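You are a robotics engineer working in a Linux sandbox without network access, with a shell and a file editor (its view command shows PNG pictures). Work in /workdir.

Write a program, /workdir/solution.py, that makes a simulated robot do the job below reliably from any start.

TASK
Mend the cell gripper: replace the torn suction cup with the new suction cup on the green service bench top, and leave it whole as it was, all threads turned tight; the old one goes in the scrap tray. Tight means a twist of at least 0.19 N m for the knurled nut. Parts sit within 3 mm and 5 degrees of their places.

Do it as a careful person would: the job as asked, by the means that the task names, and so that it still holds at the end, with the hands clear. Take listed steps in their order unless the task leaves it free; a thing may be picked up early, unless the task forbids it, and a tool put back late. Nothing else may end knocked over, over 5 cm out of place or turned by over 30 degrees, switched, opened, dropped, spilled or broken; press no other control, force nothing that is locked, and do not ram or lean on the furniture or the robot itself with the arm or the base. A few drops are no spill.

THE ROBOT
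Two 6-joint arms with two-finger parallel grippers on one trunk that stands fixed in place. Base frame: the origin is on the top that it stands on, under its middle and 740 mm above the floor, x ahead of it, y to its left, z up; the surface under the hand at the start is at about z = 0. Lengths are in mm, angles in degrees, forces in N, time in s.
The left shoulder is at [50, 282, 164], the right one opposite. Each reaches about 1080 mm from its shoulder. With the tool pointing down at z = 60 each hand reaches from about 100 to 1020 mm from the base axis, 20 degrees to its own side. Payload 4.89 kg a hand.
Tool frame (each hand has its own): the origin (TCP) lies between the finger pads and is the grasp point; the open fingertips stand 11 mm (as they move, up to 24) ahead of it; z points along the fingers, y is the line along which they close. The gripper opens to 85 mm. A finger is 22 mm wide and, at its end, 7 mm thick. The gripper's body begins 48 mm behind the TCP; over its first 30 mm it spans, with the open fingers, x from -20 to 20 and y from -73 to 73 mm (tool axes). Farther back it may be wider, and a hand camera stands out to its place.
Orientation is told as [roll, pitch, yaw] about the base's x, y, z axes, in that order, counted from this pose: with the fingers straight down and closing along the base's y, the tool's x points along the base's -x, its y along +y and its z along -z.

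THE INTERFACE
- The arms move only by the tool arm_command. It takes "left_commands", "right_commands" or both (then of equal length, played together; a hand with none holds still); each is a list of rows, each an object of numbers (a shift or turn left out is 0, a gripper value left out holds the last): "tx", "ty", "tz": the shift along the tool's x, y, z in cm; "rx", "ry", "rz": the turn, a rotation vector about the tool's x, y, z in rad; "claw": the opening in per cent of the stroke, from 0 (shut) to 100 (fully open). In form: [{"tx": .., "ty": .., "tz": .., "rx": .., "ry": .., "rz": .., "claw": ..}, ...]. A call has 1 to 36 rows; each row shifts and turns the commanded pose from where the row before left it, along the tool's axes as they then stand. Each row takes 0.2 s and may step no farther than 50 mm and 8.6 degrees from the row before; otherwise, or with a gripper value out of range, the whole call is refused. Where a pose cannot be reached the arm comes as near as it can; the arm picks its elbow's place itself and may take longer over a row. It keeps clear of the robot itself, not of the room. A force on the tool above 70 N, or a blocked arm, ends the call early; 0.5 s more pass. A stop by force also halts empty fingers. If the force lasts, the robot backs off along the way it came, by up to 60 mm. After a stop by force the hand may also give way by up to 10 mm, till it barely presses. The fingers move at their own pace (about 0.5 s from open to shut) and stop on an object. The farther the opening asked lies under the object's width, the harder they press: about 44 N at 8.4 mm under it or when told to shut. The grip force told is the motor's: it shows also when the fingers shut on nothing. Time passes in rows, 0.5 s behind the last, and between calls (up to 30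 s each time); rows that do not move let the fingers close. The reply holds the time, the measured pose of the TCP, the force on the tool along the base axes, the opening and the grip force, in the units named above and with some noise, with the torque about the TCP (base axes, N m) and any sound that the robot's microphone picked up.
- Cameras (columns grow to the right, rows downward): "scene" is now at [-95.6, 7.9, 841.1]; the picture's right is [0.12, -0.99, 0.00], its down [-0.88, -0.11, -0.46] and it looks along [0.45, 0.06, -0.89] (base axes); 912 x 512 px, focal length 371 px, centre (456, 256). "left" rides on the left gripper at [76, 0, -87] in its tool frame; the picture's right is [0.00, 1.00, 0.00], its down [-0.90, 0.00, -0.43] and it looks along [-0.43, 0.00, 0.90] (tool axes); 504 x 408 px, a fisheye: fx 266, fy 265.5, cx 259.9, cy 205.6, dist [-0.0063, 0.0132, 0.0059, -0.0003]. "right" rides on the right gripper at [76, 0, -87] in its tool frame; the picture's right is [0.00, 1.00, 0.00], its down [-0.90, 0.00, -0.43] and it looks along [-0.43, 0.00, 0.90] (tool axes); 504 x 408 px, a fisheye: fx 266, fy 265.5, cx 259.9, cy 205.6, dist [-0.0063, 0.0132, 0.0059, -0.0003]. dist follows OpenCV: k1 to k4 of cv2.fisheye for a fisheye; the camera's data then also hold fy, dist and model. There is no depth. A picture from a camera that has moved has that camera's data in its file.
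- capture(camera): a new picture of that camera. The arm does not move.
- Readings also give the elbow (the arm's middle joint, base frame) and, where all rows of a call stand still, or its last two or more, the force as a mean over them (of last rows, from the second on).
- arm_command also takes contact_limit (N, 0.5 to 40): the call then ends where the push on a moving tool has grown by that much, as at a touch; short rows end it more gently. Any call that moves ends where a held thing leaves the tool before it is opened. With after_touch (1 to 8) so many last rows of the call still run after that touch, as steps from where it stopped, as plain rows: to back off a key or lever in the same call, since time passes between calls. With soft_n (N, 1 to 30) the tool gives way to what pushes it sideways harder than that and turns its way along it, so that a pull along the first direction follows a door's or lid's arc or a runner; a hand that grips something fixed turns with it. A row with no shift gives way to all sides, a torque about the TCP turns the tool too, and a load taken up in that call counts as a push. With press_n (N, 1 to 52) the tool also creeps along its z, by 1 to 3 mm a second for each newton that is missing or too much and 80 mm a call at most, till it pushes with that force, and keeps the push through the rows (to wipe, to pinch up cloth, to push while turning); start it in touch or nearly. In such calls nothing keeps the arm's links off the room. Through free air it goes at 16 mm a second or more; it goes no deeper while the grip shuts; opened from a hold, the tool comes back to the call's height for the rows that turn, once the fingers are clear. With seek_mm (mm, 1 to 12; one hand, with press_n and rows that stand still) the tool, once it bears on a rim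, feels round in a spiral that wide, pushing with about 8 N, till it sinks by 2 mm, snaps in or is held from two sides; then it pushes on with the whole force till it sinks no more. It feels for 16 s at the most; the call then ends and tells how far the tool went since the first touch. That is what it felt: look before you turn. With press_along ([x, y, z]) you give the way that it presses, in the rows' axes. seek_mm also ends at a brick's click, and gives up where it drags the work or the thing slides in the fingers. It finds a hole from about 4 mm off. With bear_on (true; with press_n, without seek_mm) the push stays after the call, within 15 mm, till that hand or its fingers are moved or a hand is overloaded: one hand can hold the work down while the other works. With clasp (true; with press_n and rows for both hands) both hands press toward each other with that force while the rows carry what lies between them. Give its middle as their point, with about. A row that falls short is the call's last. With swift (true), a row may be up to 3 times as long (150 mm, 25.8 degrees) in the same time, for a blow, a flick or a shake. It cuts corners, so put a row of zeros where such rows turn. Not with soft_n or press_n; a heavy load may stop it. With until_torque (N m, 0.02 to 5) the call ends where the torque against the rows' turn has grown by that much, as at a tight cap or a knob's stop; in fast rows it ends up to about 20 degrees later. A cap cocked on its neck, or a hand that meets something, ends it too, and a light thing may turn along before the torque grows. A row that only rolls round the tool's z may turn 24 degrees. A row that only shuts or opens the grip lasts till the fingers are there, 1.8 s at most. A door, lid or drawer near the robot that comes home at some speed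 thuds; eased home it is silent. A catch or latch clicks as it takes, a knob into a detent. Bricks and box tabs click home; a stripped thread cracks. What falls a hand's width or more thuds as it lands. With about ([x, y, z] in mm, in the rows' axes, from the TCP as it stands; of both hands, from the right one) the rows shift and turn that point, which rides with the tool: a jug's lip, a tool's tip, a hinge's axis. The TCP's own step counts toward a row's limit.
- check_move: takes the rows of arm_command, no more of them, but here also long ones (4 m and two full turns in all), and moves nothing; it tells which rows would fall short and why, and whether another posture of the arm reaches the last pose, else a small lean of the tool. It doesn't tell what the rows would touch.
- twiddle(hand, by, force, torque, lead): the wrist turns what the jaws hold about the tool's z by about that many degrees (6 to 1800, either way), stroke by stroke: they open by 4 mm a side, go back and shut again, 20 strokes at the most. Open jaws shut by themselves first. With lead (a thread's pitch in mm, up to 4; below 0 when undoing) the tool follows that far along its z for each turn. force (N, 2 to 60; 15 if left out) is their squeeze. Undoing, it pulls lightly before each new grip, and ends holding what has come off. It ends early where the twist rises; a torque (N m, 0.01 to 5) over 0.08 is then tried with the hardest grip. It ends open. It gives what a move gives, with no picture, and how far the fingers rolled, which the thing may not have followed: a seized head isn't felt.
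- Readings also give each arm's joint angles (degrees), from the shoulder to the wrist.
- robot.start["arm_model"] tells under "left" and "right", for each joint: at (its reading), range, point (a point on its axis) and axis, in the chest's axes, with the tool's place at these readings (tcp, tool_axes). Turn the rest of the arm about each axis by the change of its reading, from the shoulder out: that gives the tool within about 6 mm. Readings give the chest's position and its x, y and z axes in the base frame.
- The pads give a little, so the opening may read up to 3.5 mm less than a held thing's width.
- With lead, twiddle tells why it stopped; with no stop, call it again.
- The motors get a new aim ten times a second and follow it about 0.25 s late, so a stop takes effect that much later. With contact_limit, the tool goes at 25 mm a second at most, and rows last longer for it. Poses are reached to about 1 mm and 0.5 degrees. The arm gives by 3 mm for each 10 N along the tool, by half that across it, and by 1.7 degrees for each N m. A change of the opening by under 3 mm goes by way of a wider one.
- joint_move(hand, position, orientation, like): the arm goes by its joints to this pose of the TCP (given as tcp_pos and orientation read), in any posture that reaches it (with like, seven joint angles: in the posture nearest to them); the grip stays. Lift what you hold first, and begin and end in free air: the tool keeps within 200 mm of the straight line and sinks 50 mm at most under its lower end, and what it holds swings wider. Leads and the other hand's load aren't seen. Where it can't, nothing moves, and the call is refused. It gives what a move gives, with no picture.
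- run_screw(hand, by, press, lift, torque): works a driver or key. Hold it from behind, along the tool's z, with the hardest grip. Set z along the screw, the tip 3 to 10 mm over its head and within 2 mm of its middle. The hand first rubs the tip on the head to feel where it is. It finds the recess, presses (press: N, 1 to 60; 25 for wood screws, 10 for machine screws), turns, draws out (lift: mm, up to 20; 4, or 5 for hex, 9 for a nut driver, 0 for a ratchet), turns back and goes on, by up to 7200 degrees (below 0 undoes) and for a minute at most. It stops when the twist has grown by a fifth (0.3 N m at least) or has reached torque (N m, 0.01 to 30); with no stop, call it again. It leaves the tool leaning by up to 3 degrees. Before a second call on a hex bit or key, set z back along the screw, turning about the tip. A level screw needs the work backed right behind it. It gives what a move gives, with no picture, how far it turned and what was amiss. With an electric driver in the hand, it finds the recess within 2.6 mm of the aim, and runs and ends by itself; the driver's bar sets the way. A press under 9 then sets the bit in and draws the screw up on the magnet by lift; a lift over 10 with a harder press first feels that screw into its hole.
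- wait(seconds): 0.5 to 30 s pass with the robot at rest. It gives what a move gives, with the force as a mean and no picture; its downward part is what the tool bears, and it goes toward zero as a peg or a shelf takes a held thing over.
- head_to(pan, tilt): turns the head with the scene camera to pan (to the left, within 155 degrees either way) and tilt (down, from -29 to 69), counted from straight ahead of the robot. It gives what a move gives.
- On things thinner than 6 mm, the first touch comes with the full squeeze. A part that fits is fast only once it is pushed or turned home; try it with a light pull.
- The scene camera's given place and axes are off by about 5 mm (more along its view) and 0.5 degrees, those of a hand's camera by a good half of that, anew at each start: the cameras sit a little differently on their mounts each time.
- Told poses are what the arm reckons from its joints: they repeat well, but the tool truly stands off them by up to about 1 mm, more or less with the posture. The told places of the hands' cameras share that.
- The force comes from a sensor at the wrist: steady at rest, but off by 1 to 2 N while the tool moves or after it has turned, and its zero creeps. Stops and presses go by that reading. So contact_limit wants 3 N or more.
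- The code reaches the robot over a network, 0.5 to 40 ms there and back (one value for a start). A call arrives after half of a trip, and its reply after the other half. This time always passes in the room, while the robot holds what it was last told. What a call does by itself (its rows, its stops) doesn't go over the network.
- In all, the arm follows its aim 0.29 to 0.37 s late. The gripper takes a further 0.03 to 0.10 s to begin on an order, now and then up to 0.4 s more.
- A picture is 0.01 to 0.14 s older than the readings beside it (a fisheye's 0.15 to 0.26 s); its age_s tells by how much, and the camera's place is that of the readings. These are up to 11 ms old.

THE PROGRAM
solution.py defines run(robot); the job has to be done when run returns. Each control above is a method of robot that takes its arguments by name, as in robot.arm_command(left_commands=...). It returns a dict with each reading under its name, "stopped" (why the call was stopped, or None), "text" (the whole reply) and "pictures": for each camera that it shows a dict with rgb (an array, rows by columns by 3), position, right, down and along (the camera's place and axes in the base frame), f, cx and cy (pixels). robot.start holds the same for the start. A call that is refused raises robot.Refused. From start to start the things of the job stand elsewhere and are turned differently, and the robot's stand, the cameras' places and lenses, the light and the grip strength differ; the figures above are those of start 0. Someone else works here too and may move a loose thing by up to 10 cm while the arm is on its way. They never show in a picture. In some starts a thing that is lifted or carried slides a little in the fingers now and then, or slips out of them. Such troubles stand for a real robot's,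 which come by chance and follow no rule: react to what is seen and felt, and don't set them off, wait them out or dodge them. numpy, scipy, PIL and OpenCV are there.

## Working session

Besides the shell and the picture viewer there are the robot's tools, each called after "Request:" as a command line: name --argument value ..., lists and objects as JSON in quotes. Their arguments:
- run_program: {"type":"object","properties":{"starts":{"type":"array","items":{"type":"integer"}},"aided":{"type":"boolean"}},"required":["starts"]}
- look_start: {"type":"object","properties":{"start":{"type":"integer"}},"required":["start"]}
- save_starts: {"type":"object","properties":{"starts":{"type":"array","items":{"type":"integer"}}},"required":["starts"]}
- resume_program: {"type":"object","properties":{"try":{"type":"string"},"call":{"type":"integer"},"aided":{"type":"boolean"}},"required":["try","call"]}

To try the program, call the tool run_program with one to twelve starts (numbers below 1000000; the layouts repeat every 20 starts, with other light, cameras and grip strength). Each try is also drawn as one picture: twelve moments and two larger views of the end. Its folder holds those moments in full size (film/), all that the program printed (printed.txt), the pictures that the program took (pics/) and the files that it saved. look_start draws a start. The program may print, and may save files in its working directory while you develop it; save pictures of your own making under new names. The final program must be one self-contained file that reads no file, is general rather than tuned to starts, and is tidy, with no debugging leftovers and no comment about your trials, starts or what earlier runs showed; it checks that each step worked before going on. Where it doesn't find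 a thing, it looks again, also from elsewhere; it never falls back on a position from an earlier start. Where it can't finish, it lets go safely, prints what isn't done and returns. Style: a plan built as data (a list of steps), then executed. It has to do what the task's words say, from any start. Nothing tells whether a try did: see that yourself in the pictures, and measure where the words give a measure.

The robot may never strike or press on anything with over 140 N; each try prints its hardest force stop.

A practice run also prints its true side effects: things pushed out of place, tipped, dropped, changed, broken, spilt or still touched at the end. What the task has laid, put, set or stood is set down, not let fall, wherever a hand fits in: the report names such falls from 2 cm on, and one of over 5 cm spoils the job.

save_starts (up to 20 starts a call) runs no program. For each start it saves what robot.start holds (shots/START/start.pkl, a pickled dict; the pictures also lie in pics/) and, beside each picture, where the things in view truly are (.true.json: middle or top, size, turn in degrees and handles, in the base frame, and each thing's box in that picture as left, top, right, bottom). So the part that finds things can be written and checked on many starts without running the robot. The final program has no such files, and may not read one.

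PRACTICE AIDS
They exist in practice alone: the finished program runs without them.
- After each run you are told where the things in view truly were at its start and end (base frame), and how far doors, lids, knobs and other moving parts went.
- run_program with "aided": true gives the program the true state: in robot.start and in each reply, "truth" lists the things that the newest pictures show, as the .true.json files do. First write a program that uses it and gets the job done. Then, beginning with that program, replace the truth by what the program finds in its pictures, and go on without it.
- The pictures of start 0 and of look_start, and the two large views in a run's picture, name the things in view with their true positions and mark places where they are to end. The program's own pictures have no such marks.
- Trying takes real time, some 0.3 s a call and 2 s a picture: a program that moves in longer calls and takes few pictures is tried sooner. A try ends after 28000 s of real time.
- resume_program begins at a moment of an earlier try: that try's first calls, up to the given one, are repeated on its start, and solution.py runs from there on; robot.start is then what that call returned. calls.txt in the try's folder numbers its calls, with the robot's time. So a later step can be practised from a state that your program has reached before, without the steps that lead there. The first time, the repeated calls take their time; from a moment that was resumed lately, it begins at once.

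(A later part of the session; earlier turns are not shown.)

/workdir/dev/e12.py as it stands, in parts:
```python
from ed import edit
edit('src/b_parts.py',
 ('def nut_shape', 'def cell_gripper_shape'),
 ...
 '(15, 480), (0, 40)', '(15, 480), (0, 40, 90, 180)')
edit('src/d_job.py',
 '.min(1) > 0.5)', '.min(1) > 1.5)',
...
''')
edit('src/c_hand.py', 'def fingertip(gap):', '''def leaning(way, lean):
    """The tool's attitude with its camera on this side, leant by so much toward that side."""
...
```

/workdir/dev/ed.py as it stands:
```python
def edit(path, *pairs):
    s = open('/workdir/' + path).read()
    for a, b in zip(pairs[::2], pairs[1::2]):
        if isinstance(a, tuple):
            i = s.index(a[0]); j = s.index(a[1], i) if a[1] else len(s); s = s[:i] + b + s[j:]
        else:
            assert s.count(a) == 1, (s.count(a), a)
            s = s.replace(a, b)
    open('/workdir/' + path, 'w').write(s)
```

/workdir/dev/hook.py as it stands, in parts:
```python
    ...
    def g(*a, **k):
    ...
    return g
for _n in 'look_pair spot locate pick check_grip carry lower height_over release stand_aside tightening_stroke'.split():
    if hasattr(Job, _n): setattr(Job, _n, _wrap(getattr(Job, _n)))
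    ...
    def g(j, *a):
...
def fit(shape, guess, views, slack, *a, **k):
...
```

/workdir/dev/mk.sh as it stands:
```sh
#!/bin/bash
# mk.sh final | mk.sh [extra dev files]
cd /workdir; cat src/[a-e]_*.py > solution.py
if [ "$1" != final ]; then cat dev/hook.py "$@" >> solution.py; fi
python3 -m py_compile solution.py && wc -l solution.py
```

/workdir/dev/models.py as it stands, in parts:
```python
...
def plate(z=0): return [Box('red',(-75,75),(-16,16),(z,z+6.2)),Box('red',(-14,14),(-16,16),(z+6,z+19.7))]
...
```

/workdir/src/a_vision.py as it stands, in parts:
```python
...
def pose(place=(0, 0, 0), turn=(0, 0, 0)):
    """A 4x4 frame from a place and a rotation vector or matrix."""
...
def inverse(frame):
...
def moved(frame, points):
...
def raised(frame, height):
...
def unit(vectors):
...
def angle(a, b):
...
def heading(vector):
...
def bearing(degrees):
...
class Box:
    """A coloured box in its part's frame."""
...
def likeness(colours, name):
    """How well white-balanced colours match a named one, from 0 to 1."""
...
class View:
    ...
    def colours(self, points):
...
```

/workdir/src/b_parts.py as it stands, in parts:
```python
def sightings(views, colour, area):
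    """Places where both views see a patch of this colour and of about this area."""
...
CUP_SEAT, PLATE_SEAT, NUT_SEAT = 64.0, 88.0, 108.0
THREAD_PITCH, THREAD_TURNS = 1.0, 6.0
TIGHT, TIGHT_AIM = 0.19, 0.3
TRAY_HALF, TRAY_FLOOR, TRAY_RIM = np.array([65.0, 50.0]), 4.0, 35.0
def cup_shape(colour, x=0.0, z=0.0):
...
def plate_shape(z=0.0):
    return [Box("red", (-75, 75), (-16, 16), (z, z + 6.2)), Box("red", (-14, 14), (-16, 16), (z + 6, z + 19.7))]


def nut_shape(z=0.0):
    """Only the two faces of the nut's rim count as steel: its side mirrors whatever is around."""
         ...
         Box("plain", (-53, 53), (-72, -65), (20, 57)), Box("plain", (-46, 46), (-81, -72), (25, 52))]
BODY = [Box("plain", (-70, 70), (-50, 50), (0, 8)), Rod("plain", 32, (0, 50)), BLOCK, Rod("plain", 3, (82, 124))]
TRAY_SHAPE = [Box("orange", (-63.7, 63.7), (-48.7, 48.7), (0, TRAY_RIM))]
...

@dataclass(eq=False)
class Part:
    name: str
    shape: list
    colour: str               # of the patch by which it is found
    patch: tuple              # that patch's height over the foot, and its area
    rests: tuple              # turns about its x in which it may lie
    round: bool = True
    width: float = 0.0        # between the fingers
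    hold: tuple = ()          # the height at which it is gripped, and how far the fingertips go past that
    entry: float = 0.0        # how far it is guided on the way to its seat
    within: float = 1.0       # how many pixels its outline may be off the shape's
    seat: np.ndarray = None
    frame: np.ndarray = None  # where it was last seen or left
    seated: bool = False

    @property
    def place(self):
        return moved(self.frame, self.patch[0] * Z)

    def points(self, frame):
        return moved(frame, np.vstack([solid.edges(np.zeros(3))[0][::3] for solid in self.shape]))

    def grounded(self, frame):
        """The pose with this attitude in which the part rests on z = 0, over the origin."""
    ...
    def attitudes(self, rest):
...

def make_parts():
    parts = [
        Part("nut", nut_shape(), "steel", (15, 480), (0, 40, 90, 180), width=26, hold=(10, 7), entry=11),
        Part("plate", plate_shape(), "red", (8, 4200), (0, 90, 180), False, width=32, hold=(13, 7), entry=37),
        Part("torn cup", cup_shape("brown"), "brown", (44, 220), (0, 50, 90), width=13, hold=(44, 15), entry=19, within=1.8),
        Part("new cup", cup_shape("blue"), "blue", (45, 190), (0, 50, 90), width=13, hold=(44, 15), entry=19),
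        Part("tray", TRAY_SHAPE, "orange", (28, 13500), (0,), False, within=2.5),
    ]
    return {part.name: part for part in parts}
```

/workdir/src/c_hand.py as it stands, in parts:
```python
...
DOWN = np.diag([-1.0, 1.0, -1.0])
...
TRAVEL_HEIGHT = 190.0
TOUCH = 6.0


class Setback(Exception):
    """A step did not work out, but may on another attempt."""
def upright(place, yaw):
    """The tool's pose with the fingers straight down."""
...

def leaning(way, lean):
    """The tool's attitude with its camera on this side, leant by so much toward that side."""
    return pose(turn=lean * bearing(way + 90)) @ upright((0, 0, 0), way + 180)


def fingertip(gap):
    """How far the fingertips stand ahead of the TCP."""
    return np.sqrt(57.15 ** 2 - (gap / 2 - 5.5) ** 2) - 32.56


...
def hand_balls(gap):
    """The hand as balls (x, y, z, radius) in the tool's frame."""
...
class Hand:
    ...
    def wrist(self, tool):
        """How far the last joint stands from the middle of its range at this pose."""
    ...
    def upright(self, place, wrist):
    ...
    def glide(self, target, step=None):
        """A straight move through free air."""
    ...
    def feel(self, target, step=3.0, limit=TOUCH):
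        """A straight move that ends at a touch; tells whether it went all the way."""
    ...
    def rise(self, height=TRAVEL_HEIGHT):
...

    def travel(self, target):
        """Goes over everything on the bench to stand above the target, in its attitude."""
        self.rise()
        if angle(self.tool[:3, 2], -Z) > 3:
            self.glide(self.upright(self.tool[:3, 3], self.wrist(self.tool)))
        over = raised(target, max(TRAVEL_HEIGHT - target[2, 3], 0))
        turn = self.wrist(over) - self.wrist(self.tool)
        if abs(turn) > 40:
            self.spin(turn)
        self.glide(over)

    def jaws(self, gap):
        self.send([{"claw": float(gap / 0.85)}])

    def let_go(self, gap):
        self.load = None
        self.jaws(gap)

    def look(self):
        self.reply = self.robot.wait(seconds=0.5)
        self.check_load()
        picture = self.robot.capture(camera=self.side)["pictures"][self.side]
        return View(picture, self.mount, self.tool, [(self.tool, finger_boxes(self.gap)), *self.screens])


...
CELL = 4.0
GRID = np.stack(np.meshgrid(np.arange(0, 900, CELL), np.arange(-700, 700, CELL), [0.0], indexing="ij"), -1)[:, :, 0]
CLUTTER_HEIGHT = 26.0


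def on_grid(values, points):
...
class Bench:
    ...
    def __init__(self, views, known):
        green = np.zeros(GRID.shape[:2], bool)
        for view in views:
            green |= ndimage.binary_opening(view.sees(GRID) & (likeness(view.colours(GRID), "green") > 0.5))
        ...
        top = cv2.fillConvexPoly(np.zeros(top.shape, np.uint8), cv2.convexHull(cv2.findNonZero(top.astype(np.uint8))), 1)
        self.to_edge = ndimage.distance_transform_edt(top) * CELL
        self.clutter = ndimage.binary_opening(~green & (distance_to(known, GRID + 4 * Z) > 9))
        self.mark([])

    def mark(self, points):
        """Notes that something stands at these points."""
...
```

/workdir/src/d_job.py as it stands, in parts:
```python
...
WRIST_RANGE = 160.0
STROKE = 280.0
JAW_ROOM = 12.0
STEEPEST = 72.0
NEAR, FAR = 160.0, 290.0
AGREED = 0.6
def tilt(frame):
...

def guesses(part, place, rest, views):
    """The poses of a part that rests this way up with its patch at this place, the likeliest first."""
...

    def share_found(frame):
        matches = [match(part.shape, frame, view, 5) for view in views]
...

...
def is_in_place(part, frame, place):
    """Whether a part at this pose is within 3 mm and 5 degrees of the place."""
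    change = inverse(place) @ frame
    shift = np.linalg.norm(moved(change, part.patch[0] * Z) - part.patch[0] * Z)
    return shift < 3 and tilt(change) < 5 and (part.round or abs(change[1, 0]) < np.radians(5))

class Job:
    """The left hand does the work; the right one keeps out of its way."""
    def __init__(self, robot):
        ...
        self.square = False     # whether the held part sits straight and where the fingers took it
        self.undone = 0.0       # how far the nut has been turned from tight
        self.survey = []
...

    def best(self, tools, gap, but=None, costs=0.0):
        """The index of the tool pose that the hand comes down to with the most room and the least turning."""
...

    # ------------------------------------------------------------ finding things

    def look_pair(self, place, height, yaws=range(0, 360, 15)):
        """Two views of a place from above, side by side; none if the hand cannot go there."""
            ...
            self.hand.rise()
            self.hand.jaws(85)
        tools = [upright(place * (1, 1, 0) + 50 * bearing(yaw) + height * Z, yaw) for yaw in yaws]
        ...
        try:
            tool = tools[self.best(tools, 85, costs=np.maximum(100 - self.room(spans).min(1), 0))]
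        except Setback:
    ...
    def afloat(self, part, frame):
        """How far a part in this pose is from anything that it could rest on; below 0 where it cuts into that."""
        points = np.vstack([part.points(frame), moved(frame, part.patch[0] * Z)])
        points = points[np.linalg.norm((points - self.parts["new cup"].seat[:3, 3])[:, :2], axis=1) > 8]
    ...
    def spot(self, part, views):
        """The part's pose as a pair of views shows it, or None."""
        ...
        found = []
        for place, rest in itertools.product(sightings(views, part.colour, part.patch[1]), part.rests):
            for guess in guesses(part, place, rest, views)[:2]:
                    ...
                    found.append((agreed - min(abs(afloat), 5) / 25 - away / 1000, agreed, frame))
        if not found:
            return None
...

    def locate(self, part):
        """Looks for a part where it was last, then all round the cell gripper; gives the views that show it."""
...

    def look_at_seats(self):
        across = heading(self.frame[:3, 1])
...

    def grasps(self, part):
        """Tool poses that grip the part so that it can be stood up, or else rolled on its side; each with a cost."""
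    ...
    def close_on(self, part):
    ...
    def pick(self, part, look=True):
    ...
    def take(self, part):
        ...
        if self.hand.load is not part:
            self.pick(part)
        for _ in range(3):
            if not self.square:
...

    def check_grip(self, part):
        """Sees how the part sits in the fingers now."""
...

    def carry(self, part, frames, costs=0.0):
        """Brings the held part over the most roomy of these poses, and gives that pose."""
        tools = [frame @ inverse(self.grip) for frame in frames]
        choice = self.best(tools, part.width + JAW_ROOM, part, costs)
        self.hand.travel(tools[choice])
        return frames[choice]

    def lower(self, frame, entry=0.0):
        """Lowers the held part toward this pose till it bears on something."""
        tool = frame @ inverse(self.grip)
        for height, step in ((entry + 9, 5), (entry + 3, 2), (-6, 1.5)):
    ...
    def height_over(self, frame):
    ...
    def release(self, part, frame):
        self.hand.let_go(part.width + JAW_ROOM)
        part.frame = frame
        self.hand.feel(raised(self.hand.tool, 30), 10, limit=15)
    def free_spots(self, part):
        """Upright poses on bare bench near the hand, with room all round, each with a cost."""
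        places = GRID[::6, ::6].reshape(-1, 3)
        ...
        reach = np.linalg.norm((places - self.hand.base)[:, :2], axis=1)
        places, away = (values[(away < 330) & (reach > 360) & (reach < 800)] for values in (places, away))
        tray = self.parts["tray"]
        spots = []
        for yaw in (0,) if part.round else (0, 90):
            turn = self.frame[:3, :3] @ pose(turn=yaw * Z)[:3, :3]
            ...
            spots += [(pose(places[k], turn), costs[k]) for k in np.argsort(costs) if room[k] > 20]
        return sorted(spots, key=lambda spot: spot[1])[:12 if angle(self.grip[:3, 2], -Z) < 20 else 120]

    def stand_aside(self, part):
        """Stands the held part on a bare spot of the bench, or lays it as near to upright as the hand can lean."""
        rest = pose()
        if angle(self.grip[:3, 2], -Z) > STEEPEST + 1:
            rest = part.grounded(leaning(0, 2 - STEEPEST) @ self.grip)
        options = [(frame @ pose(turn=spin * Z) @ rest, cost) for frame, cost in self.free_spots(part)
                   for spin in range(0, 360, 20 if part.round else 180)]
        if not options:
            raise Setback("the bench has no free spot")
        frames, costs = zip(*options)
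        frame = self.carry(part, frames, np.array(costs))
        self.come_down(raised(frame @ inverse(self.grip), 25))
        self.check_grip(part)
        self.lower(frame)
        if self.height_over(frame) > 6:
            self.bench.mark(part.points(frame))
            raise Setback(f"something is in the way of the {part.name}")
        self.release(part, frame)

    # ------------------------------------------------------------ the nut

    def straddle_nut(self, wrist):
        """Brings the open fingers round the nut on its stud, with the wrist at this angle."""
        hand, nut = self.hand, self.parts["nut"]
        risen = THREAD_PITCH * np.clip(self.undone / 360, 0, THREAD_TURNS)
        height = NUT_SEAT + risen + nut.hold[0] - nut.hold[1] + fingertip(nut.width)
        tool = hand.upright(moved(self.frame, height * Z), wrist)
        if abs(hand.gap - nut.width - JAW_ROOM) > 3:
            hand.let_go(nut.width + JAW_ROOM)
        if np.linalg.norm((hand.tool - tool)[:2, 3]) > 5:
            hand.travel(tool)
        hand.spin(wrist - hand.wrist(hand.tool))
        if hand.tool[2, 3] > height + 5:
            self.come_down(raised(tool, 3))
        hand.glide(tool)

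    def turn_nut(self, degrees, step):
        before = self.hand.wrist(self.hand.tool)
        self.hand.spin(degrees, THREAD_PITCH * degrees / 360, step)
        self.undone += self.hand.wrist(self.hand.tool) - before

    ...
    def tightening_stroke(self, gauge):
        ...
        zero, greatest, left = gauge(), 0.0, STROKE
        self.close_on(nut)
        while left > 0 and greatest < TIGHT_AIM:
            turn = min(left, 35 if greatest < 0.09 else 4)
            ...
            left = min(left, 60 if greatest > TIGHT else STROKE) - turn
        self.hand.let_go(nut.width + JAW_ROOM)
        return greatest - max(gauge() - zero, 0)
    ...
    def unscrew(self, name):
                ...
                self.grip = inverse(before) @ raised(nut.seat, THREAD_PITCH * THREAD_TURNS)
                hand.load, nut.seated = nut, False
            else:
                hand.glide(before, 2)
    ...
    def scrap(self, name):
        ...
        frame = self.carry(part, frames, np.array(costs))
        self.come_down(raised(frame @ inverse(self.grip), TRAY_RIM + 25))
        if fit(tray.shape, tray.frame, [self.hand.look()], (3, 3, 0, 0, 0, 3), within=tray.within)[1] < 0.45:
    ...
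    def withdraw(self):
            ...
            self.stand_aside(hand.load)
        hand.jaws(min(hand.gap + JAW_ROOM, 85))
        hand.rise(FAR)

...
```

```bash
cd /workdir; cp -r src /tmp/src_015; cat > dev/e13.py <<'E'
from ed import edit
edit('src/b_parts.py',
 ('@dataclass', '    def points('),
'''@dataclass(eq=False)
class Part:
    name: str
    shape: list
    patches: dict             # by which it is found: for each colour, the height over its foot and the area
    rests: tuple              # turns about its x in which it may lie
    round: bool = True
    width: float = 0.0        # between the fingers
    hold: float = 0.0         # the height at which it is gripped
    past: float = 7.0         # how far the fingertips go past that
    entry: float = 0.0        # how far it is guided on the way to its seat
    within: float = 1.0       # how many pixels its outline may be off the shape's
    seat: np.ndarray = None
    frame: np.ndarray = None  # where it was last seen or left
    seated: bool = False

    @property
    def place(self):
        return moved(self.frame, self.hold * Z)

''',
 ('def make_parts', '    return {part.name'),
'''def make_parts():
    cup = dict(rests=(0, 50, 90), width=13, hold=44, past=15, entry=19)
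    parts = [
        Part("nut", nut_shape(), {"steel": (15, 480)}, (0, 40, 90, 180), width=26, hold=10, entry=11),
        Part("plate", plate_shape(), {"red": (8, 4200)}, (0, 90, 180), round=False, width=32, hold=13, entry=37),
        Part("torn cup", cup_shape("brown"), {"brown": (44, 220), "brass": (19, 330)}, within=1.8, **cup),
        Part("new cup", cup_shape("blue"), {"blue": (45, 190)}, **cup),
        Part("tray", TRAY_SHAPE, {"orange": (28, 13500)}, (0,), round=False, within=2.5),
    ]
''',
 'return [Box("red", (-75, 75), (-16, 16), (z, z + 6.2)), Box("red", (-14, 14), (-16, 16), (z + 6, z + 19.7))]',
 'return [Box("red", (-PLATE_END, PLATE_END), (-16, 16), (z, z + 6.2)),\n            Box("red", (-14, 14), (-16, 16), (z + 6, z + 19.7))]',
 'THREAD_PITCH, THREAD_TURNS =', 'PLATE_END, STUD_TOP = 75.0, 124.0\nTHREAD_PITCH, THREAD_TURNS =',
 '(82, 124)', '(82, STUD_TOP)')
edit('src/c_hand.py',
 ('    def travel(', '    def jaws'),
'''    def travel(self, target, height=TRAVEL_HEIGHT):
        """Goes over everything on the bench to stand above the target, in its attitude."""
        self.rise(height)
        if angle(self.tool[:3, 2], -Z) > 3:
            self.glide(self.upright(self.tool[:3, 3], self.wrist(self.tool)))
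        over = raised(target, max(height - target[2, 3], 0))
        turn = self.wrist(over) - self.wrist(self.tool)
        if abs(turn) > 40:
            self.spin(turn)
        self.glide(over)

    def come_down(self, tool):
        """Sinks to this pose, feeling its way wherever it might meet something."""
        clear = max(STUD_TOP + 40, tool[2, 3])
        if self.tool[2, 3] > clear:
            self.glide(raised(tool, clear - tool[2, 3]))
        if tool[2, 3] < clear and not self.feel(tool, 20, limit=10):
            raise Setback("the hand met something on its way down")

''',
 ('    def let_go(', '    def look'),
'''    def close_on(self, part, width):
        self.jaws(0)
        if not -4 < self.gap - width < 7:
            self.jaws(width + JAW_ROOM)
            part.seated = False
            raise Setback(f"the fingers did not close on the {part.name}")

    def let_go(self):
        self.load = None
        self.jaws(min(self.gap + JAW_ROOM, OPEN))

''',
 'TOUCH = 6.0\n', 'TOUCH = 6.0\nOPEN, JAW_ROOM = 85.0, 12.0\n', 'float(gap / 0.85)', 'float(100 * gap / OPEN)',
 'self.to_edge = ndimage.distance_transform_edt(top) * CELL', 'self.to_edge = ndimage.distance_transform_edt(top) * CELL - EDGE_MARGIN',
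 'CLUTTER_HEIGHT = 26.0\n', 'CLUTTER_HEIGHT, EDGE_MARGIN = 26.0, 25.0\n')
edit('src/d_job.py',
 'JAW_ROOM = 12.0\n', 'REACH = 720.0\n',
 ('def guesses(', '    def share_found'),
'''def guesses(part, rest, height, place, views):
    """The poses of a part that rests this way up with this height of its axis at the place, the likeliest first."""
    ray = place - (views[0].camera + views[1].camera)[:3, 3] / 2
    frames = []
    for attitude in part.attitudes(rest):
        frame = pose(place - moved(attitude, height * Z)) @ attitude
        lowest = part.points(frame)[:, 2].min()
        frames.append(pose(-ray * lowest / ray[2]) @ frame if lowest < (5 if part.round else 25) else frame)

''',
 'moved(change, part.patch[0] * Z) - part.patch[0] * Z', 'moved(change, part.hold * Z) - part.hold * Z',
 'class Job:', '''def is_upside_down(part):
    return tilt(part.frame) > 112


def can_stand(grip, width):
    """Whether the hand can stand a part upright that it holds in this grip."""
    balls = hand_balls(width)
    return angle(grip[:3, 2], -Z) < STEEPEST + 2 and (moved(inverse(grip), balls[:, :3])[:, 2] - balls[:, 3]).min() > 2


def grasp_aims(part):
    """Where and from what side the fingers might take a part: the pose of the point between them, and the width."""
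    x, y, axis = part.frame[:3, :3].T
    if tilt(part.frame) < 25:
        spins = range(0, 360, 10 if part.round else 180)
        return [(part.frame @ upright(part.hold * Z, spin), part.width) for spin in spins]
    across = unit(np.cross(Z, axis))
    if not part.round and is_upside_down(part):
        lines = [(moved(part.frame, 3 * Z) + 25 * side * x, side * y, part.width) for side in (-1, 1)]
    elif not part.round:
        lines = [(part.place, side * y, part.width) for side in (-1, 1)]
    elif tilt(part.frame) > 165:
        lines = [(part.place, bearing(way), part.width) for way in range(0, 360, 20)]
    else:
        length = part.points(pose())[:, 2].max()
        lines = [(moved(part.frame, height * Z), side * line, width) for side in (-1, 1) for height, line, width in (
            (part.hold, across, part.width), (8, across, part.width), (length / 2, axis, length))]
    aims = []
    for (point, line, width), lean in itertools.product(lines, (0, 15, 25, 35)):
        flank = unit(np.cross(Z, line))
        if abs(line[2]) < 0.65:
            aims.append((pose(point, np.c_[flank, line, np.cross(flank, line)]) @ pose(turn=lean * Y), width))
    return aims


def grasps(part, to_stand):
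    """Tool poses that grip a part, each with its width and a cost; with to_stand, cheaper if they get it upright."""
    options = []
    for (aim, width), shift, short in itertools.product(grasp_aims(part), (0, -3, 3), np.arange(0, part.past, 2.0)):
        tool = aim @ pose((shift, 0, part.past - short - fingertip(width)))
        grip = inverse(tool) @ part.frame
        cost = abs(shift) / 2 + short * (1.1 if tilt(part.frame) < 25 else 0.5)
        if to_stand and not can_stand(grip, width):
            cost += 10 + (20 * (grip[0, 2] < (0.2 if part.round else 0.5)) if is_upside_down(part) else 0)
        options.append((tool, width, cost))
    return options


class Job:''',
 ('    def best(', '    # ------------------------------------------------------------ finding'),
'''    def best(self, tools, gaps, but=None, costs=0.0):
        """The index of the tool pose that the hand comes down to with the most room and the least turning."""
        hand = self.hand
        balls = np.array([hand_balls(gap) for gap in np.broadcast_to(gaps, len(tools))])
        centres, radii = np.array([moved(tool, ball[:, :3]) for tool, ball in zip(tools, balls)]), balls[0, :, 3]
        ways = centres[:, None] + np.array([0, 8, 18, 30, 45, 70])[:, None, None] * Z
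        room = ((self.room(ways, but) - radii) / (0.6 + radii / 9)).min((1, 2))
        wrists = np.array([hand.wrist(tool) for tool in tools])
        ranges = np.array([WRIST_RANGE if angle(tool[:3, 2], -Z) < 45 else 35 for tool in tools])
        reaches = np.array([np.linalg.norm((tool[:3, 3] - hand.base)[:2]) for tool in tools])
        possible = (np.abs(wrists) < ranges) & (reaches < REACH) & (room > -3) & ((centres[..., 2] - radii).min(1) > 1.5)
        if not possible.any():
            raise Setback("there is no room for the hand")
        merit = np.minimum(room, 8) + 3 * np.minimum(room, 0) - costs - np.abs(wrists - hand.wrist(hand.tool)) / 300
        return int(np.where(possible, merit, -np.inf).argmax())

''',
 'self.hand.jaws(85)', 'self.hand.jaws(OPEN)', 'self.best(tools, 85,', 'self.best(tools, OPEN,', '        hand.jaws(85)', '        hand.jaws(OPEN)',
 'moved(frame, part.patch[0] * Z)])', 'moved(frame, (part.hold + 5) * Z)])',
 ('        for place, rest in itertools.product(sightings', '        if not found'),
'''        patches = [(height, place) for colour, (height, area) in part.patches.items()
                   for place in sightings(views, colour, area) if on_grid(self.bench.to_edge, place[None]) > -20]
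        for patch, rest in itertools.product(patches, part.rests):
            for guess in guesses(part, rest, *patch, views)[:2]:
                frame, agreed = fit(part.shape, guess, views, slack, within=part.within)
                afloat, away = self.afloat(part, frame), np.linalg.norm((frame - last)[:3, 3])
                blue = min(likeness(view.colours(moved(frame, [part.hold * Z])), "blue") for view in views) > 0.5
                if agreed > AGREED and afloat > -4.5 and ("blue" in part.patches or not blue):
                    found.append((agreed - min(abs(afloat), 5) / 25 - away / 1000, agreed, frame))
''',
 ('    def locate(', '    def look_at_seats'),
'''    def look_closely(self, part):
        """Sees a part from near by, where it was last or where that look leads; gives the views, or None."""
        yaws = np.arange(0, 360, 15)
        for _ in range(3):
            aim = part.place
            views = self.look_pair(aim, NEAR, yaws)
            if not views:
                break
            frame = self.spot(part, views)
            if frame is None:
                yaws = heading(-views[0].tool[:3, 0]) + np.arange(60, 181, 15)
                continue
            part.frame = frame
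            if np.linalg.norm((part.place - aim)[:2]) < 35:
                return views
        return None

    def locate(self, part):
        """Looks for a part where it was last, then all round the cell gripper; gives the views that show it."""
        centre = self.frame[:3, 3]
        lookouts = [(centre + off * bearing(way), height, way + np.array([135, 180, 225]))
                    for off, height, ways in ((110, FAR, (180, 0, 90, 270)), (70, NEAR, (180, 0))) for way in ways]
        lookouts += [(np.array([420.0, y, 0]), FAR, range(0, 360, 15)) for y in (330, -200)]
        views = part.frame is not None and self.look_closely(part)
        while not views and lookouts:
            pair = self.look_pair(*lookouts.pop(0))
            frame = self.spot(part, pair) if pair else None
            if frame is not None:
                part.frame = frame
                views = self.look_closely(part)
        if not views:
            raise Setback(f"the {part.name} is nowhere to be seen")
        return views

''',
 'def look_pair(self, place, height, yaws=range(0, 360, 15)):', 'def look_pair(self, place, height, yaws):',
 ('    def grasps(self', '    def check_grip'),
'''    def pick(self, part, look=True, to_stand=True):
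        """Grips a part as it lies and lifts it free."""
        hand, look = self.hand, look and not part.seated
        if look:
            self.locate(part)
            if not part.round and abs(part.frame[2, 1]) > 0.64:
                self.tip_over(part)
                self.locate(part)
            if is_in_place(part, part.frame, part.seat):
                part.frame, part.seated = part.seat, True
        options = grasps(part, to_stand)
        if not options:
            raise Setback(f"the {part.name} lies so that it cannot be gripped")
        tools, widths, costs = map(np.array, zip(*options))
        tool, width, _ = options[self.best(tools, widths + JAW_ROOM, part, costs)]
        hand.jaws(width + JAW_ROOM)
        hand.travel(tool)
        hand.come_down(raised(tool, 36))
        if look:
            frame, agreed = fit(part.shape, part.frame, [hand.look()], (2, 2, 0, 0, 0, 1), within=part.within)
            if agreed < (0.45 if tilt(part.frame) < 0.5 else 0.25):
                raise Setback(f"the {part.name} is no longer where it was seen")
            if np.linalg.norm((frame - part.frame)[:3, 3]) > 1:
                tool, part.frame = frame @ inverse(part.frame) @ tool, frame
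        if not (hand.feel(raised(tool, 5), 5) and hand.feel(tool, 2)) and hand.tool[2, 3] > tool[2, 3] + 2:
            raise Setback(f"the fingers met something on the way to the {part.name}")
        hand.close_on(part, width)
        self.grip, hand.load = inverse(hand.tool) @ part.frame, part
        self.square, self.standable = tilt(part.frame) < 0.5, can_stand(inverse(tool) @ part.frame, width)
        guided, part.seated = part.entry if part.seated else 0, False
        if not hand.feel(raised(hand.tool, guided + 8), 4, limit=15):
            hand.let_go()
            raise Setback(f"the {part.name} does not lift freely")

    def take(self, part):
        """Gets the part into the hand, gripped straight from above."""
        if self.hand.load is not part:
            self.pick(part)
        for _ in range(4):
            if self.square:
                return
            self.stand_aside(part)
            self.pick(part, look=part.name != "nut" or self.standable)  # on its side, the nut shows no face
        raise Setback(f"the {part.name} does not come to stand upright")

''',
 "        self.undone = 0.0 ", "        self.standable = True   # whether the hand can lean so that the held part stands upright\n        self.undone = 0.0 ",
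 ('    def carry(', '    def lower'),
'''    def carry(self, part, frames, costs=0.0):
        """Brings the held part over the most roomy of these poses, no higher than need be, and gives that pose."""
        tools = [frame @ inverse(self.grip) for frame in frames]
        choice = self.best(tools, self.hand.gap + JAW_ROOM, part, costs)
        points = part.points(self.grip)
        hanging = points[:, 2].max() if self.square else np.linalg.norm(points, axis=1).max() + 30
        self.hand.travel(tools[choice], STUD_TOP + 12 + hanging)
        return frames[choice]

''',
 "        self.hand.let_go(part.width + JAW_ROOM)\n        part.frame = frame", "        self.hand.let_go()\n        part.frame = frame",
 '(reach < 800)', '(reach < REACH - 80)',
 '''        return sorted(spots, key=lambda spot: spot[1])[:12 if angle(self.grip[:3, 2], -Z) < 20 else 120]''',
 '''        if not spots:
            raise Setback("the bench has no free spot")
        spots = sorted(spots, key=lambda spot: spot[1])[:12 if self.square else 60]
        return zip(*[(frame @ pose(turn=spin * Z), cost) for frame, cost in spots
                     for spin in range(0, 360, 20 if part.round else 180)])''',
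 'for yaw in (0,) if part.round else (0, 90):', 'for yaw in range(0, 180, 180 if part.round else 90 if self.square else 30):',
 '"""Upright poses on bare bench near the hand, with room all round, each with a cost."""', '"""Upright poses on bare bench near the hand, with room all round, and their costs."""',
 ('    def stand_aside(', '    # ------------------------------------------------------------ the nut'),
'''    def stand_aside(self, part):
        """Stands the held part on a bare spot of the bench, or else lays it there to be gripped better."""
        frames, costs = map(np.array, self.free_spots(part))
        if is_upside_down(part) and not part.round:
            self.swing_down(part, frames, costs)
            return
        if not self.standable:
            frames = frames @ part.grounded(leaning(-STEEPEST) @ self.grip if is_upside_down(part) else part.frame)
            next_camera = np.array([moved(frame, (part.hold + 110) * Z) + 80 * Z for frame in frames])
            costs = costs + np.maximum(60 - self.room(next_camera, part), 0) / 5
        frame = self.carry(part, frames, costs)
        self.hand.come_down(raised(frame @ inverse(self.grip), 25))
        self.check_grip(part)
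        self.lower(frame)
        if self.height_over(frame) > 7:
            self.bench.mark(part.points(frame))
            raise Setback(f"something is in the way of the {part.name}")
        self.release(part, frame)

    def swing_down(self, plate, frames, costs):
        """Turns the held plate face up: sets it on its far end, then lets it pivot in the fingers as they come down."""
        hand, hold = self.hand, inverse(self.grip)
        pivot = moved(hold, (fingertip(plate.width) - plate.past) * Z)
        side = -np.sign(pivot[0])
        hinge = pose(side * PLATE_END * X)
        slopes = np.linspace(angle(self.grip[:3, 2], -Z) - STEEPEST, 9, 10)
        swings = [hinge @ pose(turn=side * slope * Y) @ inverse(hinge) for slope in slopes]
        tools = [pose(moved(swing, pivot) - moved(swings[0], pivot)) @ swings[0] @ hold for swing in swings]
        frame = frames[self.best(frames @ tools[-1], plate.width + JAW_ROOM, plate, costs)]
        hand.travel(frame @ tools[0], FAR)
        hand.come_down(raised(frame @ tools[0], 12))
        hand.feel(raised(frame @ tools[0], -3))
        for tool in tools[1:]:
            hand.feel(raised(frame @ tool, -2), 4, limit=25)
        self.release(plate, frame)

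    def tip_over(self, plate):
        """Nudges the plate, which stands on its long edge, over onto its base."""
        hand, way = self.hand, unit(plate.frame[:3, 2] * (1, 1, 0))
        place = moved(plate.frame, 20 * Z) + 14 * way + (fingertip(0) + 7) * Z
        tools = [upright(place, heading(way) + turn) for turn in (-90, 90)]
        tool = tools[self.best(tools, 0, plate)]
        hand.jaws(0)
        hand.travel(tool)
        hand.come_down(tool)
        hand.feel(pose(-28 * way) @ tool, 2)

''',
 "            hand.let_go(nut.width + JAW_ROOM)\n        if np", "            hand.jaws(nut.width + JAW_ROOM)\n        if np",
 "self.come_down(raised(tool, 3))", "hand.come_down(raised(tool, 3))",
 "        self.close_on(nut)\n        while", "        self.hand.close_on(nut, nut.width)\n        while",
 "self.hand.let_go(nut.width + JAW_ROOM)", "self.hand.let_go()",
 "            self.close_on(nut)\n", "            hand.close_on(nut, nut.width)\n",
 "                hand.load, nut.seated = nut, False\n", "                hand.load, nut.seated, self.square, self.standable = nut, False, True, True\n",
 "            self.pick(part)\n        as_it_lay", "            self.pick(part, to_stand=False)\n        as_it_lay",
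 "self.come_down(raised(frame @ inverse(self.grip), TRAY_RIM + 25))", "self.hand.come_down(raised(frame @ inverse(self.grip), TRAY_RIM + 25))",
 "        hand.jaws(min(hand.gap + JAW_ROOM, 85))\n", "        hand.let_go()\n")
edit('src/c_hand.py', ('def leaning', 'def fingertip'), '''def leaning(lean):
    """The tool's attitude when leant by so much toward its camera's side."""
    return pose(turn=DOWN) @ pose(turn=lean * Y)


''')
edit('dev/hook.py', "stand_aside tightening_stroke", "stand_aside swing_down tip_over tightening_stroke")
E
cd dev && python3 e13.py && cd .. && dev/mk.sh && python3 - <<'E'
exec(open('/workdir/dev/lib.py').read())
print(leaning(30)[:3,:3].T)
P=make_parts()
for n,r in (('nut',180),('nut',90),('nut',0),('plate',180),('plate',0),('new cup',95),('new cup',0)):
    p=P[n]; p.frame=p.grounded(pose(turn=r*X)); o=grasps(p,True)
    ok=[x for x in o if (moved(x[0],hand_balls(x[1]+12)[:,:3])[:,2]-hand_balls(x[1])[:,3]).min()>1.5]; b=min(ok,key=lambda x:x[2]); g=inverse(b[0])@p.frame
    print(n,r,len(o),len(ok),b[1:],'lean',round(angle(b[0][:3,2],-Z)),'axis',g[:3,2],'at',g[:3,3],can_stand(g,b[1]),'rolled tilt',round(tilt(leaning(-72)@g)))
E
for s in 101 103 106 107; do grep SAVED runs/015_start$s/log.txt | tr -s ' ' | tr '\n' ';' | cut -c130-520; echo; done
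```

```text
1387 solution.py
[[-0.87  0.    0.5 ]
 [ 0.    1.    0.  ]
 [-0.5   0.   -0.87]]
nut 180 864 234 (26, np.float64(32.0)) lean 0 axis [-0.  0.  1.] at [ 0.   0.  11.1] False rolled tilt 108
nut 90 288 282 (26, np.float64(10.0)) lean 0 axis [ 1.  0. -0.] at [-10.    0.   17.1] False rolled tilt 162
nut 0 432 432 (26, np.float64(0.0)) lean 0 axis [ 0.  0. -1.] at [ 0.   0.  27.1] True rolled tilt 72
plate 180 96 96 (32, np.float64(30.0)) lean 0 axis [0. 0. 1.] at [-25.     0.    13.62] False rolled tilt 108
plate 0 24 24 (32, np.float64(0.0)) lean 0 axis [ 0.  0. -1.] at [ 0.    0.   29.62] True rolled tilt 72
new cup 95 576 176 (13, np.float64(7.0)) lean 35 axis [-0.87  0.   -0.5 ] at [38.11  0.   45.58] True rolled tilt 12
new cup 0 864 864 (13, np.float64(0.0)) lean 0 axis [ 0.  0. -1.] at [ 0.    0.   53.58] True rolled tilt 72
D 37 unscrew nut; 129.3 SAVED 83 set_aside nut; 147.4 SAVED 94 set_aside plate; 165.3 SAVED 107 set_aside plate; 226.8 SAVED 162 scrap torn cup; 252.4 SAVED 185 scrap torn cup; 305.6 SAVED 233 seat new cup; 338.9 SAVED 258 seat new cup; 353.4 SAVED 274 seat new cup; 361.8 SAVED 282 seat new cup; 371.5 SAVED 290 seat new cup; 380.3 SAVED 298 seat new cup; 388.8 SAVED 306 seat new cup; 397.

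D 37 unscrew nut; 129.9 SAVED 83 set_aside nut; 147.7 SAVED 94 set_aside plate; 169.5 SAVED 109 set_aside plate; 176.0 SAVED 117 scrap torn cup; 208.6 SAVED 144 scrap torn cup; 216.4 SAVED 153 seat new cup; 252.7 SAVED 180 seat new cup; 280.6 SAVED 202 seat new cup; 297.5 SAVED 217 seat new cup; 313.4 SAVED 232 seat new cup; 328.9 SAVED 246 seat new cup; 345.9 SAVED 262 seat new cup; 363.

D 37 unscrew nut; 125.9 SAVED 83 set_aside nut; 143.6 SAVED 94 set_aside plate; 164.5 SAVED 109 set_aside plate; 171.2 SAVED 117 scrap torn cup; 197.3 SAVED 140 scrap torn cup; 282.0 SAVED 235 scrap torn cup; 367.0 SAVED 329 scrap torn cup; 450.8 SAVED 423 scrap torn cup; 535.2 SAVED 517 scrap torn cup; 617.3 SAVED 611 scrap torn cup; 701.7 SAVED 705 scrap torn cup; 784.6 SAVED 799 scrap 

D 37 unscrew nut; 131.2 SAVED 83 set_aside nut; 143.4 SAVED 91 set_aside nut; 151.0 SAVED 100 set_aside plate; 174.0 SAVED 115 set_aside plate; 188.6 SAVED 132 scrap torn cup; 216.5 SAVED 155 scrap torn cup; 269.1 SAVED 202 seat new cup; 301.0 SAVED 227 seat new cup; 350.7 SAVED 267 seat plate; 357.3 SAVED 275 seat plate; 363.9 SAVED 283 seat plate; 370.5 SAVED 291 seat plate; 377.1 SAVED
```

```bash
cd /workdir; wc -l src/*.py; cat src/c_hand.py
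```

```text
  306 src/a_vision.py
  101 src/b_parts.py
  222 src/c_hand.py
  675 src/d_job.py
 1304 total


# ---------------------------------------------------------------- the robot's hand

DOWN = np.diag([-1.0, 1.0, -1.0])
MAX_ROWS = 36
TRAVEL_HEIGHT = 190.0
TOUCH = 6.0
OPEN, JAW_ROOM = 85.0, 12.0


class Setback(Exception):
    """A step did not work out, but may on another attempt."""


def upright(place, yaw):
    """The tool's pose with the fingers straight down."""
    return pose(place, yaw * Z) @ pose(turn=DOWN)


def leaning(lean):
    """The tool's attitude when leant by so much toward its camera's side."""
    return pose(turn=DOWN) @ pose(turn=lean * Y)


def fingertip(gap):
    """How far the fingertips stand ahead of the TCP."""
    return np.sqrt(57.15 ** 2 - (gap / 2 - 5.5) ** 2) - 32.56


def finger_boxes(gap):
    """What the hand's camera cannot see past, in the tool's frame."""
    tip = fingertip(gap)
    boxes = [Box("plain", (-25, 25), (-75, 75), (-110, -48))]
    for side in (-1, 1):
        boxes.append(Box("plain", (-12, 12), sorted((side * (gap / 2 - 0.5), side * (gap / 2 + 12))), (tip - 40, tip + 1)))
        boxes.append(Box("plain", (-21, 21), sorted((side * min(gap / 2, 12), side * 78)), (-60, tip - 33)))
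    return boxes


def hand_balls(gap):
    """The hand as balls (x, y, z, radius) in the tool's frame."""
    tip, pad = fingertip(gap), gap / 2
    half = [(x, pad + 3.5, tip - back, 3.5) for x in (-8, 0, 8) for back in (3.5, 12, 20, 30)]
    half += [(x, y, z, r) for x in (-7, 7) for y, z, r in (
        (pad + 10, tip - 42, 8), (pad + 25, tip - 52, 8), (pad / 2 + 42, -55, 10), (15, -48, 13))]
    half += [(0, 55, -75, 16), (76, 12, -97, 25)]
    body = [(0, 0, -100, 42), (0, 0, -150, 45), (0, 0, -200, 55), (0, 0, -250, 65), (50, 0, -120, 25)]
    return np.vstack([half, np.array(half) * [1, -1, 1, 1], body])


class Hand:
    def __init__(self, robot, side):
        self.robot, self.side, self.reply = robot, side, robot.start
        self.mount = np.eye(4)
        self.load = None
        self.screens = []
        model = robot.start["arm_model"][side]
        self.base = np.array(model["point"][0]) + robot.start["chest position"]
        self.shoulder = np.array(model["point"][1]) + robot.start["chest position"]
        self.wrist_offset = -np.dot(model["axis"][1], np.subtract(model["tcp"], model["point"][0]))
        self.tool_length = np.dot(model["tool_axes"][2], np.subtract(model["tcp"], model["point"][5]))

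    def reading(self, name):
        return np.array(self.reply[f"{self.side}_{name}"], float)

    @property
    def tool(self):
        turn = Rotation.from_euler("xyz", self.reading("orientation"), degrees=True).as_matrix()
        return pose(self.reading("tcp_pos"), turn @ DOWN)

    @property
    def gap(self):
        return float(self.reading("finger_gap"))

    @property
    def twist(self):
        return float(self.reading("ft_torque")[2])

    def outward(self, place):
        """The way that the arm points, as seen from above, when its wrist is over this place."""
        reach = (place - self.base)[:2]
        return heading(reach) + np.degrees(np.arcsin(np.clip(self.wrist_offset / np.linalg.norm(reach), -1, 1)))

    def wrist(self, tool):
        """How far the last joint stands from the middle of its range at this pose."""
        link = np.cross(tool[:3, 2], bearing(self.outward(moved(tool, -self.tool_length * Z)) + 90))
        return heading(-link @ tool[:3, :3])

    def upright(self, place, wrist):
        return upright(place, self.outward(place) + wrist)

    def send(self, rows, **options):
        """Plays the rows and tells whether all of them ran."""
        for first in range(0, len(rows), MAX_ROWS):
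            self.reply = self.robot.arm_command(**{f"{self.side}_commands": rows[first:first + MAX_ROWS]}, **options)
            self.check_load()
            if self.reply["stopped"]:
                return False
        return True

    def check_load(self):
        if self.load and self.gap < 5:
            part, self.load = self.load, None
            part.frame = pose(self.tool[:3, 3] * (1, 1, 0))
            raise Setback(f"the {part.name} slipped out of the fingers")

    def rows(self, target, step):
        change = inverse(self.tool) @ target
        turn = Rotation.from_matrix(change[:3, :3]).as_rotvec()
        count = int(max(np.linalg.norm(change[:3, 3]) / step, np.degrees(np.linalg.norm(turn)) / 8)) + 1
        shifts = [Rotation.from_rotvec(-turn * n / count).apply(change[:3, 3]) / count / 10 for n in range(count)]
        return [dict(zip(("tx", "ty", "tz", "rx", "ry", "rz"), map(float, [*shift, *turn / count]))) for shift in shifts]

    def glide(self, target, step=None):
        """A straight move through free air."""
        step = step or (20 if self.load else 45)
        for _ in range(2):
            if not self.send(self.rows(target, step)):
                raise Setback(f"the arm was stopped: {self.reply['stopped']}")
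            if np.linalg.norm(self.tool[:3, 3] - target[:3, 3]) < 4:
                return
        raise Setback("the arm fell short of its aim")

    def feel(self, target, step=3.0, limit=TOUCH):
        """A straight move that ends at a touch; tells whether it went all the way."""
        return self.send(self.rows(target, step), contact_limit=limit)

    def spin(self, degrees, rise=0.0, step=23):
        """Turns the upright tool about its own axis, anticlockwise as seen from above."""
        count = int(abs(degrees) / step) + 1
        self.send([{"rz": float(-np.radians(degrees) / count), "tz": float(-rise / count / 10)}] * count)

    def rise(self, height=TRAVEL_HEIGHT):
        if self.tool[2, 3] < height - 4:
            self.glide(raised(self.tool, height - self.tool[2, 3]))

    def travel(self, target, height=TRAVEL_HEIGHT):
        """Goes over everything on the bench to stand above the target, in its attitude."""
        self.rise(height)
        if angle(self.tool[:3, 2], -Z) > 3:
            self.glide(self.upright(self.tool[:3, 3], self.wrist(self.tool)))
        over = raised(target, max(height - target[2, 3], 0))
        turn = self.wrist(over) - self.wrist(self.tool)
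        if abs(turn) > 40:
            self.spin(turn)
        self.glide(over)

    def come_down(self, tool):
        """Sinks to this pose, feeling its way wherever it might meet something."""
        clear = max(STUD_TOP + 40, tool[2, 3])
        if self.tool[2, 3] > clear:
            self.glide(raised(tool, clear - tool[2, 3]))
        if tool[2, 3] < clear and not self.feel(tool, 20, limit=10):
            raise Setback("the hand met something on its way down")

    def jaws(self, gap):
        self.send([{"claw": float(100 * gap / OPEN)}])

    def close_on(self, part, width):
        self.jaws(0)
        if not -4 < self.gap - width < 7:
            self.jaws(width + JAW_ROOM)
            part.seated = False
            raise Setback(f"the fingers did not close on the {part.name}")

    def let_go(self):
        self.load = None
        self.jaws(min(self.gap + JAW_ROOM, OPEN))

    def look(self):
        self.reply = self.robot.wait(seconds=0.5)
        self.check_load()
        picture = self.robot.capture(camera=self.side)["pictures"][self.side]
        return View(picture, self.mount, self.tool, [(self.tool, finger_boxes(self.gap)), *self.screens])


# ---------------------------------------------------------------- the bench

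CELL = 4.0
GRID = np.stack(np.meshgrid(np.arange(0, 900, CELL), np.arange(-700, 700, CELL), [0.0], indexing="ij"), -1)[:, :, 0]
CLUTTER_HEIGHT, EDGE_MARGIN = 26.0, 25.0


def on_grid(values, points):
    return ndimage.map_coordinates(values, np.moveaxis((points - GRID[0, 0])[..., :2] / CELL, -1, 0),
                                   order=1, mode="nearest")


def distance_to(things, points):
    """From each point to the nearest of these (frame, solids) pairs."""
    distances = [np.full(points.shape[:-1], 1e3)]
    for frame, solids in things:
        local = moved(inverse(frame), points)
        distances += [solid.distance(local) for solid in solids]
    return np.min(distances, axis=0)


class Bench:
    """Where the bench top is bare, and where it ends."""

    def __init__(self, views, known):
        green = np.zeros(GRID.shape[:2], bool)
        for view in views:
            green |= ndimage.binary_opening(view.sees(GRID) & (likeness(view.colours(GRID), "green") > 0.5))
        labels, _ = ndimage.label(ndimage.binary_opening(green, iterations=3))
        top = labels == np.bincount(labels[labels > 0]).argmax()
        top = cv2.fillConvexPoly(np.zeros(top.shape, np.uint8), cv2.convexHull(cv2.findNonZero(top.astype(np.uint8))), 1)
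        self.to_edge = ndimage.distance_transform_edt(top) * CELL - EDGE_MARGIN
        self.clutter = ndimage.binary_opening(~green & (distance_to(known, GRID + 4 * Z) > 9))
        self.mark([])

    def mark(self, points):
        """Notes that something stands at these points."""
        for point in points:
            self.clutter[tuple(np.rint((point - GRID[0, 0])[:2] / CELL).astype(int))] = True
        self.to_clutter = ndimage.distance_transform_edt(~self.clutter) * CELL

    def distance(self, points):
        """To unknown things, taken as low, and to the bench's edge, beyond which a wall may stand."""
        over = points[..., 2] - CLUTTER_HEIGHT
        return np.minimum(np.hypot(on_grid(self.to_clutter, points), np.maximum(over, 0)), on_grid(self.to_edge, points))
```

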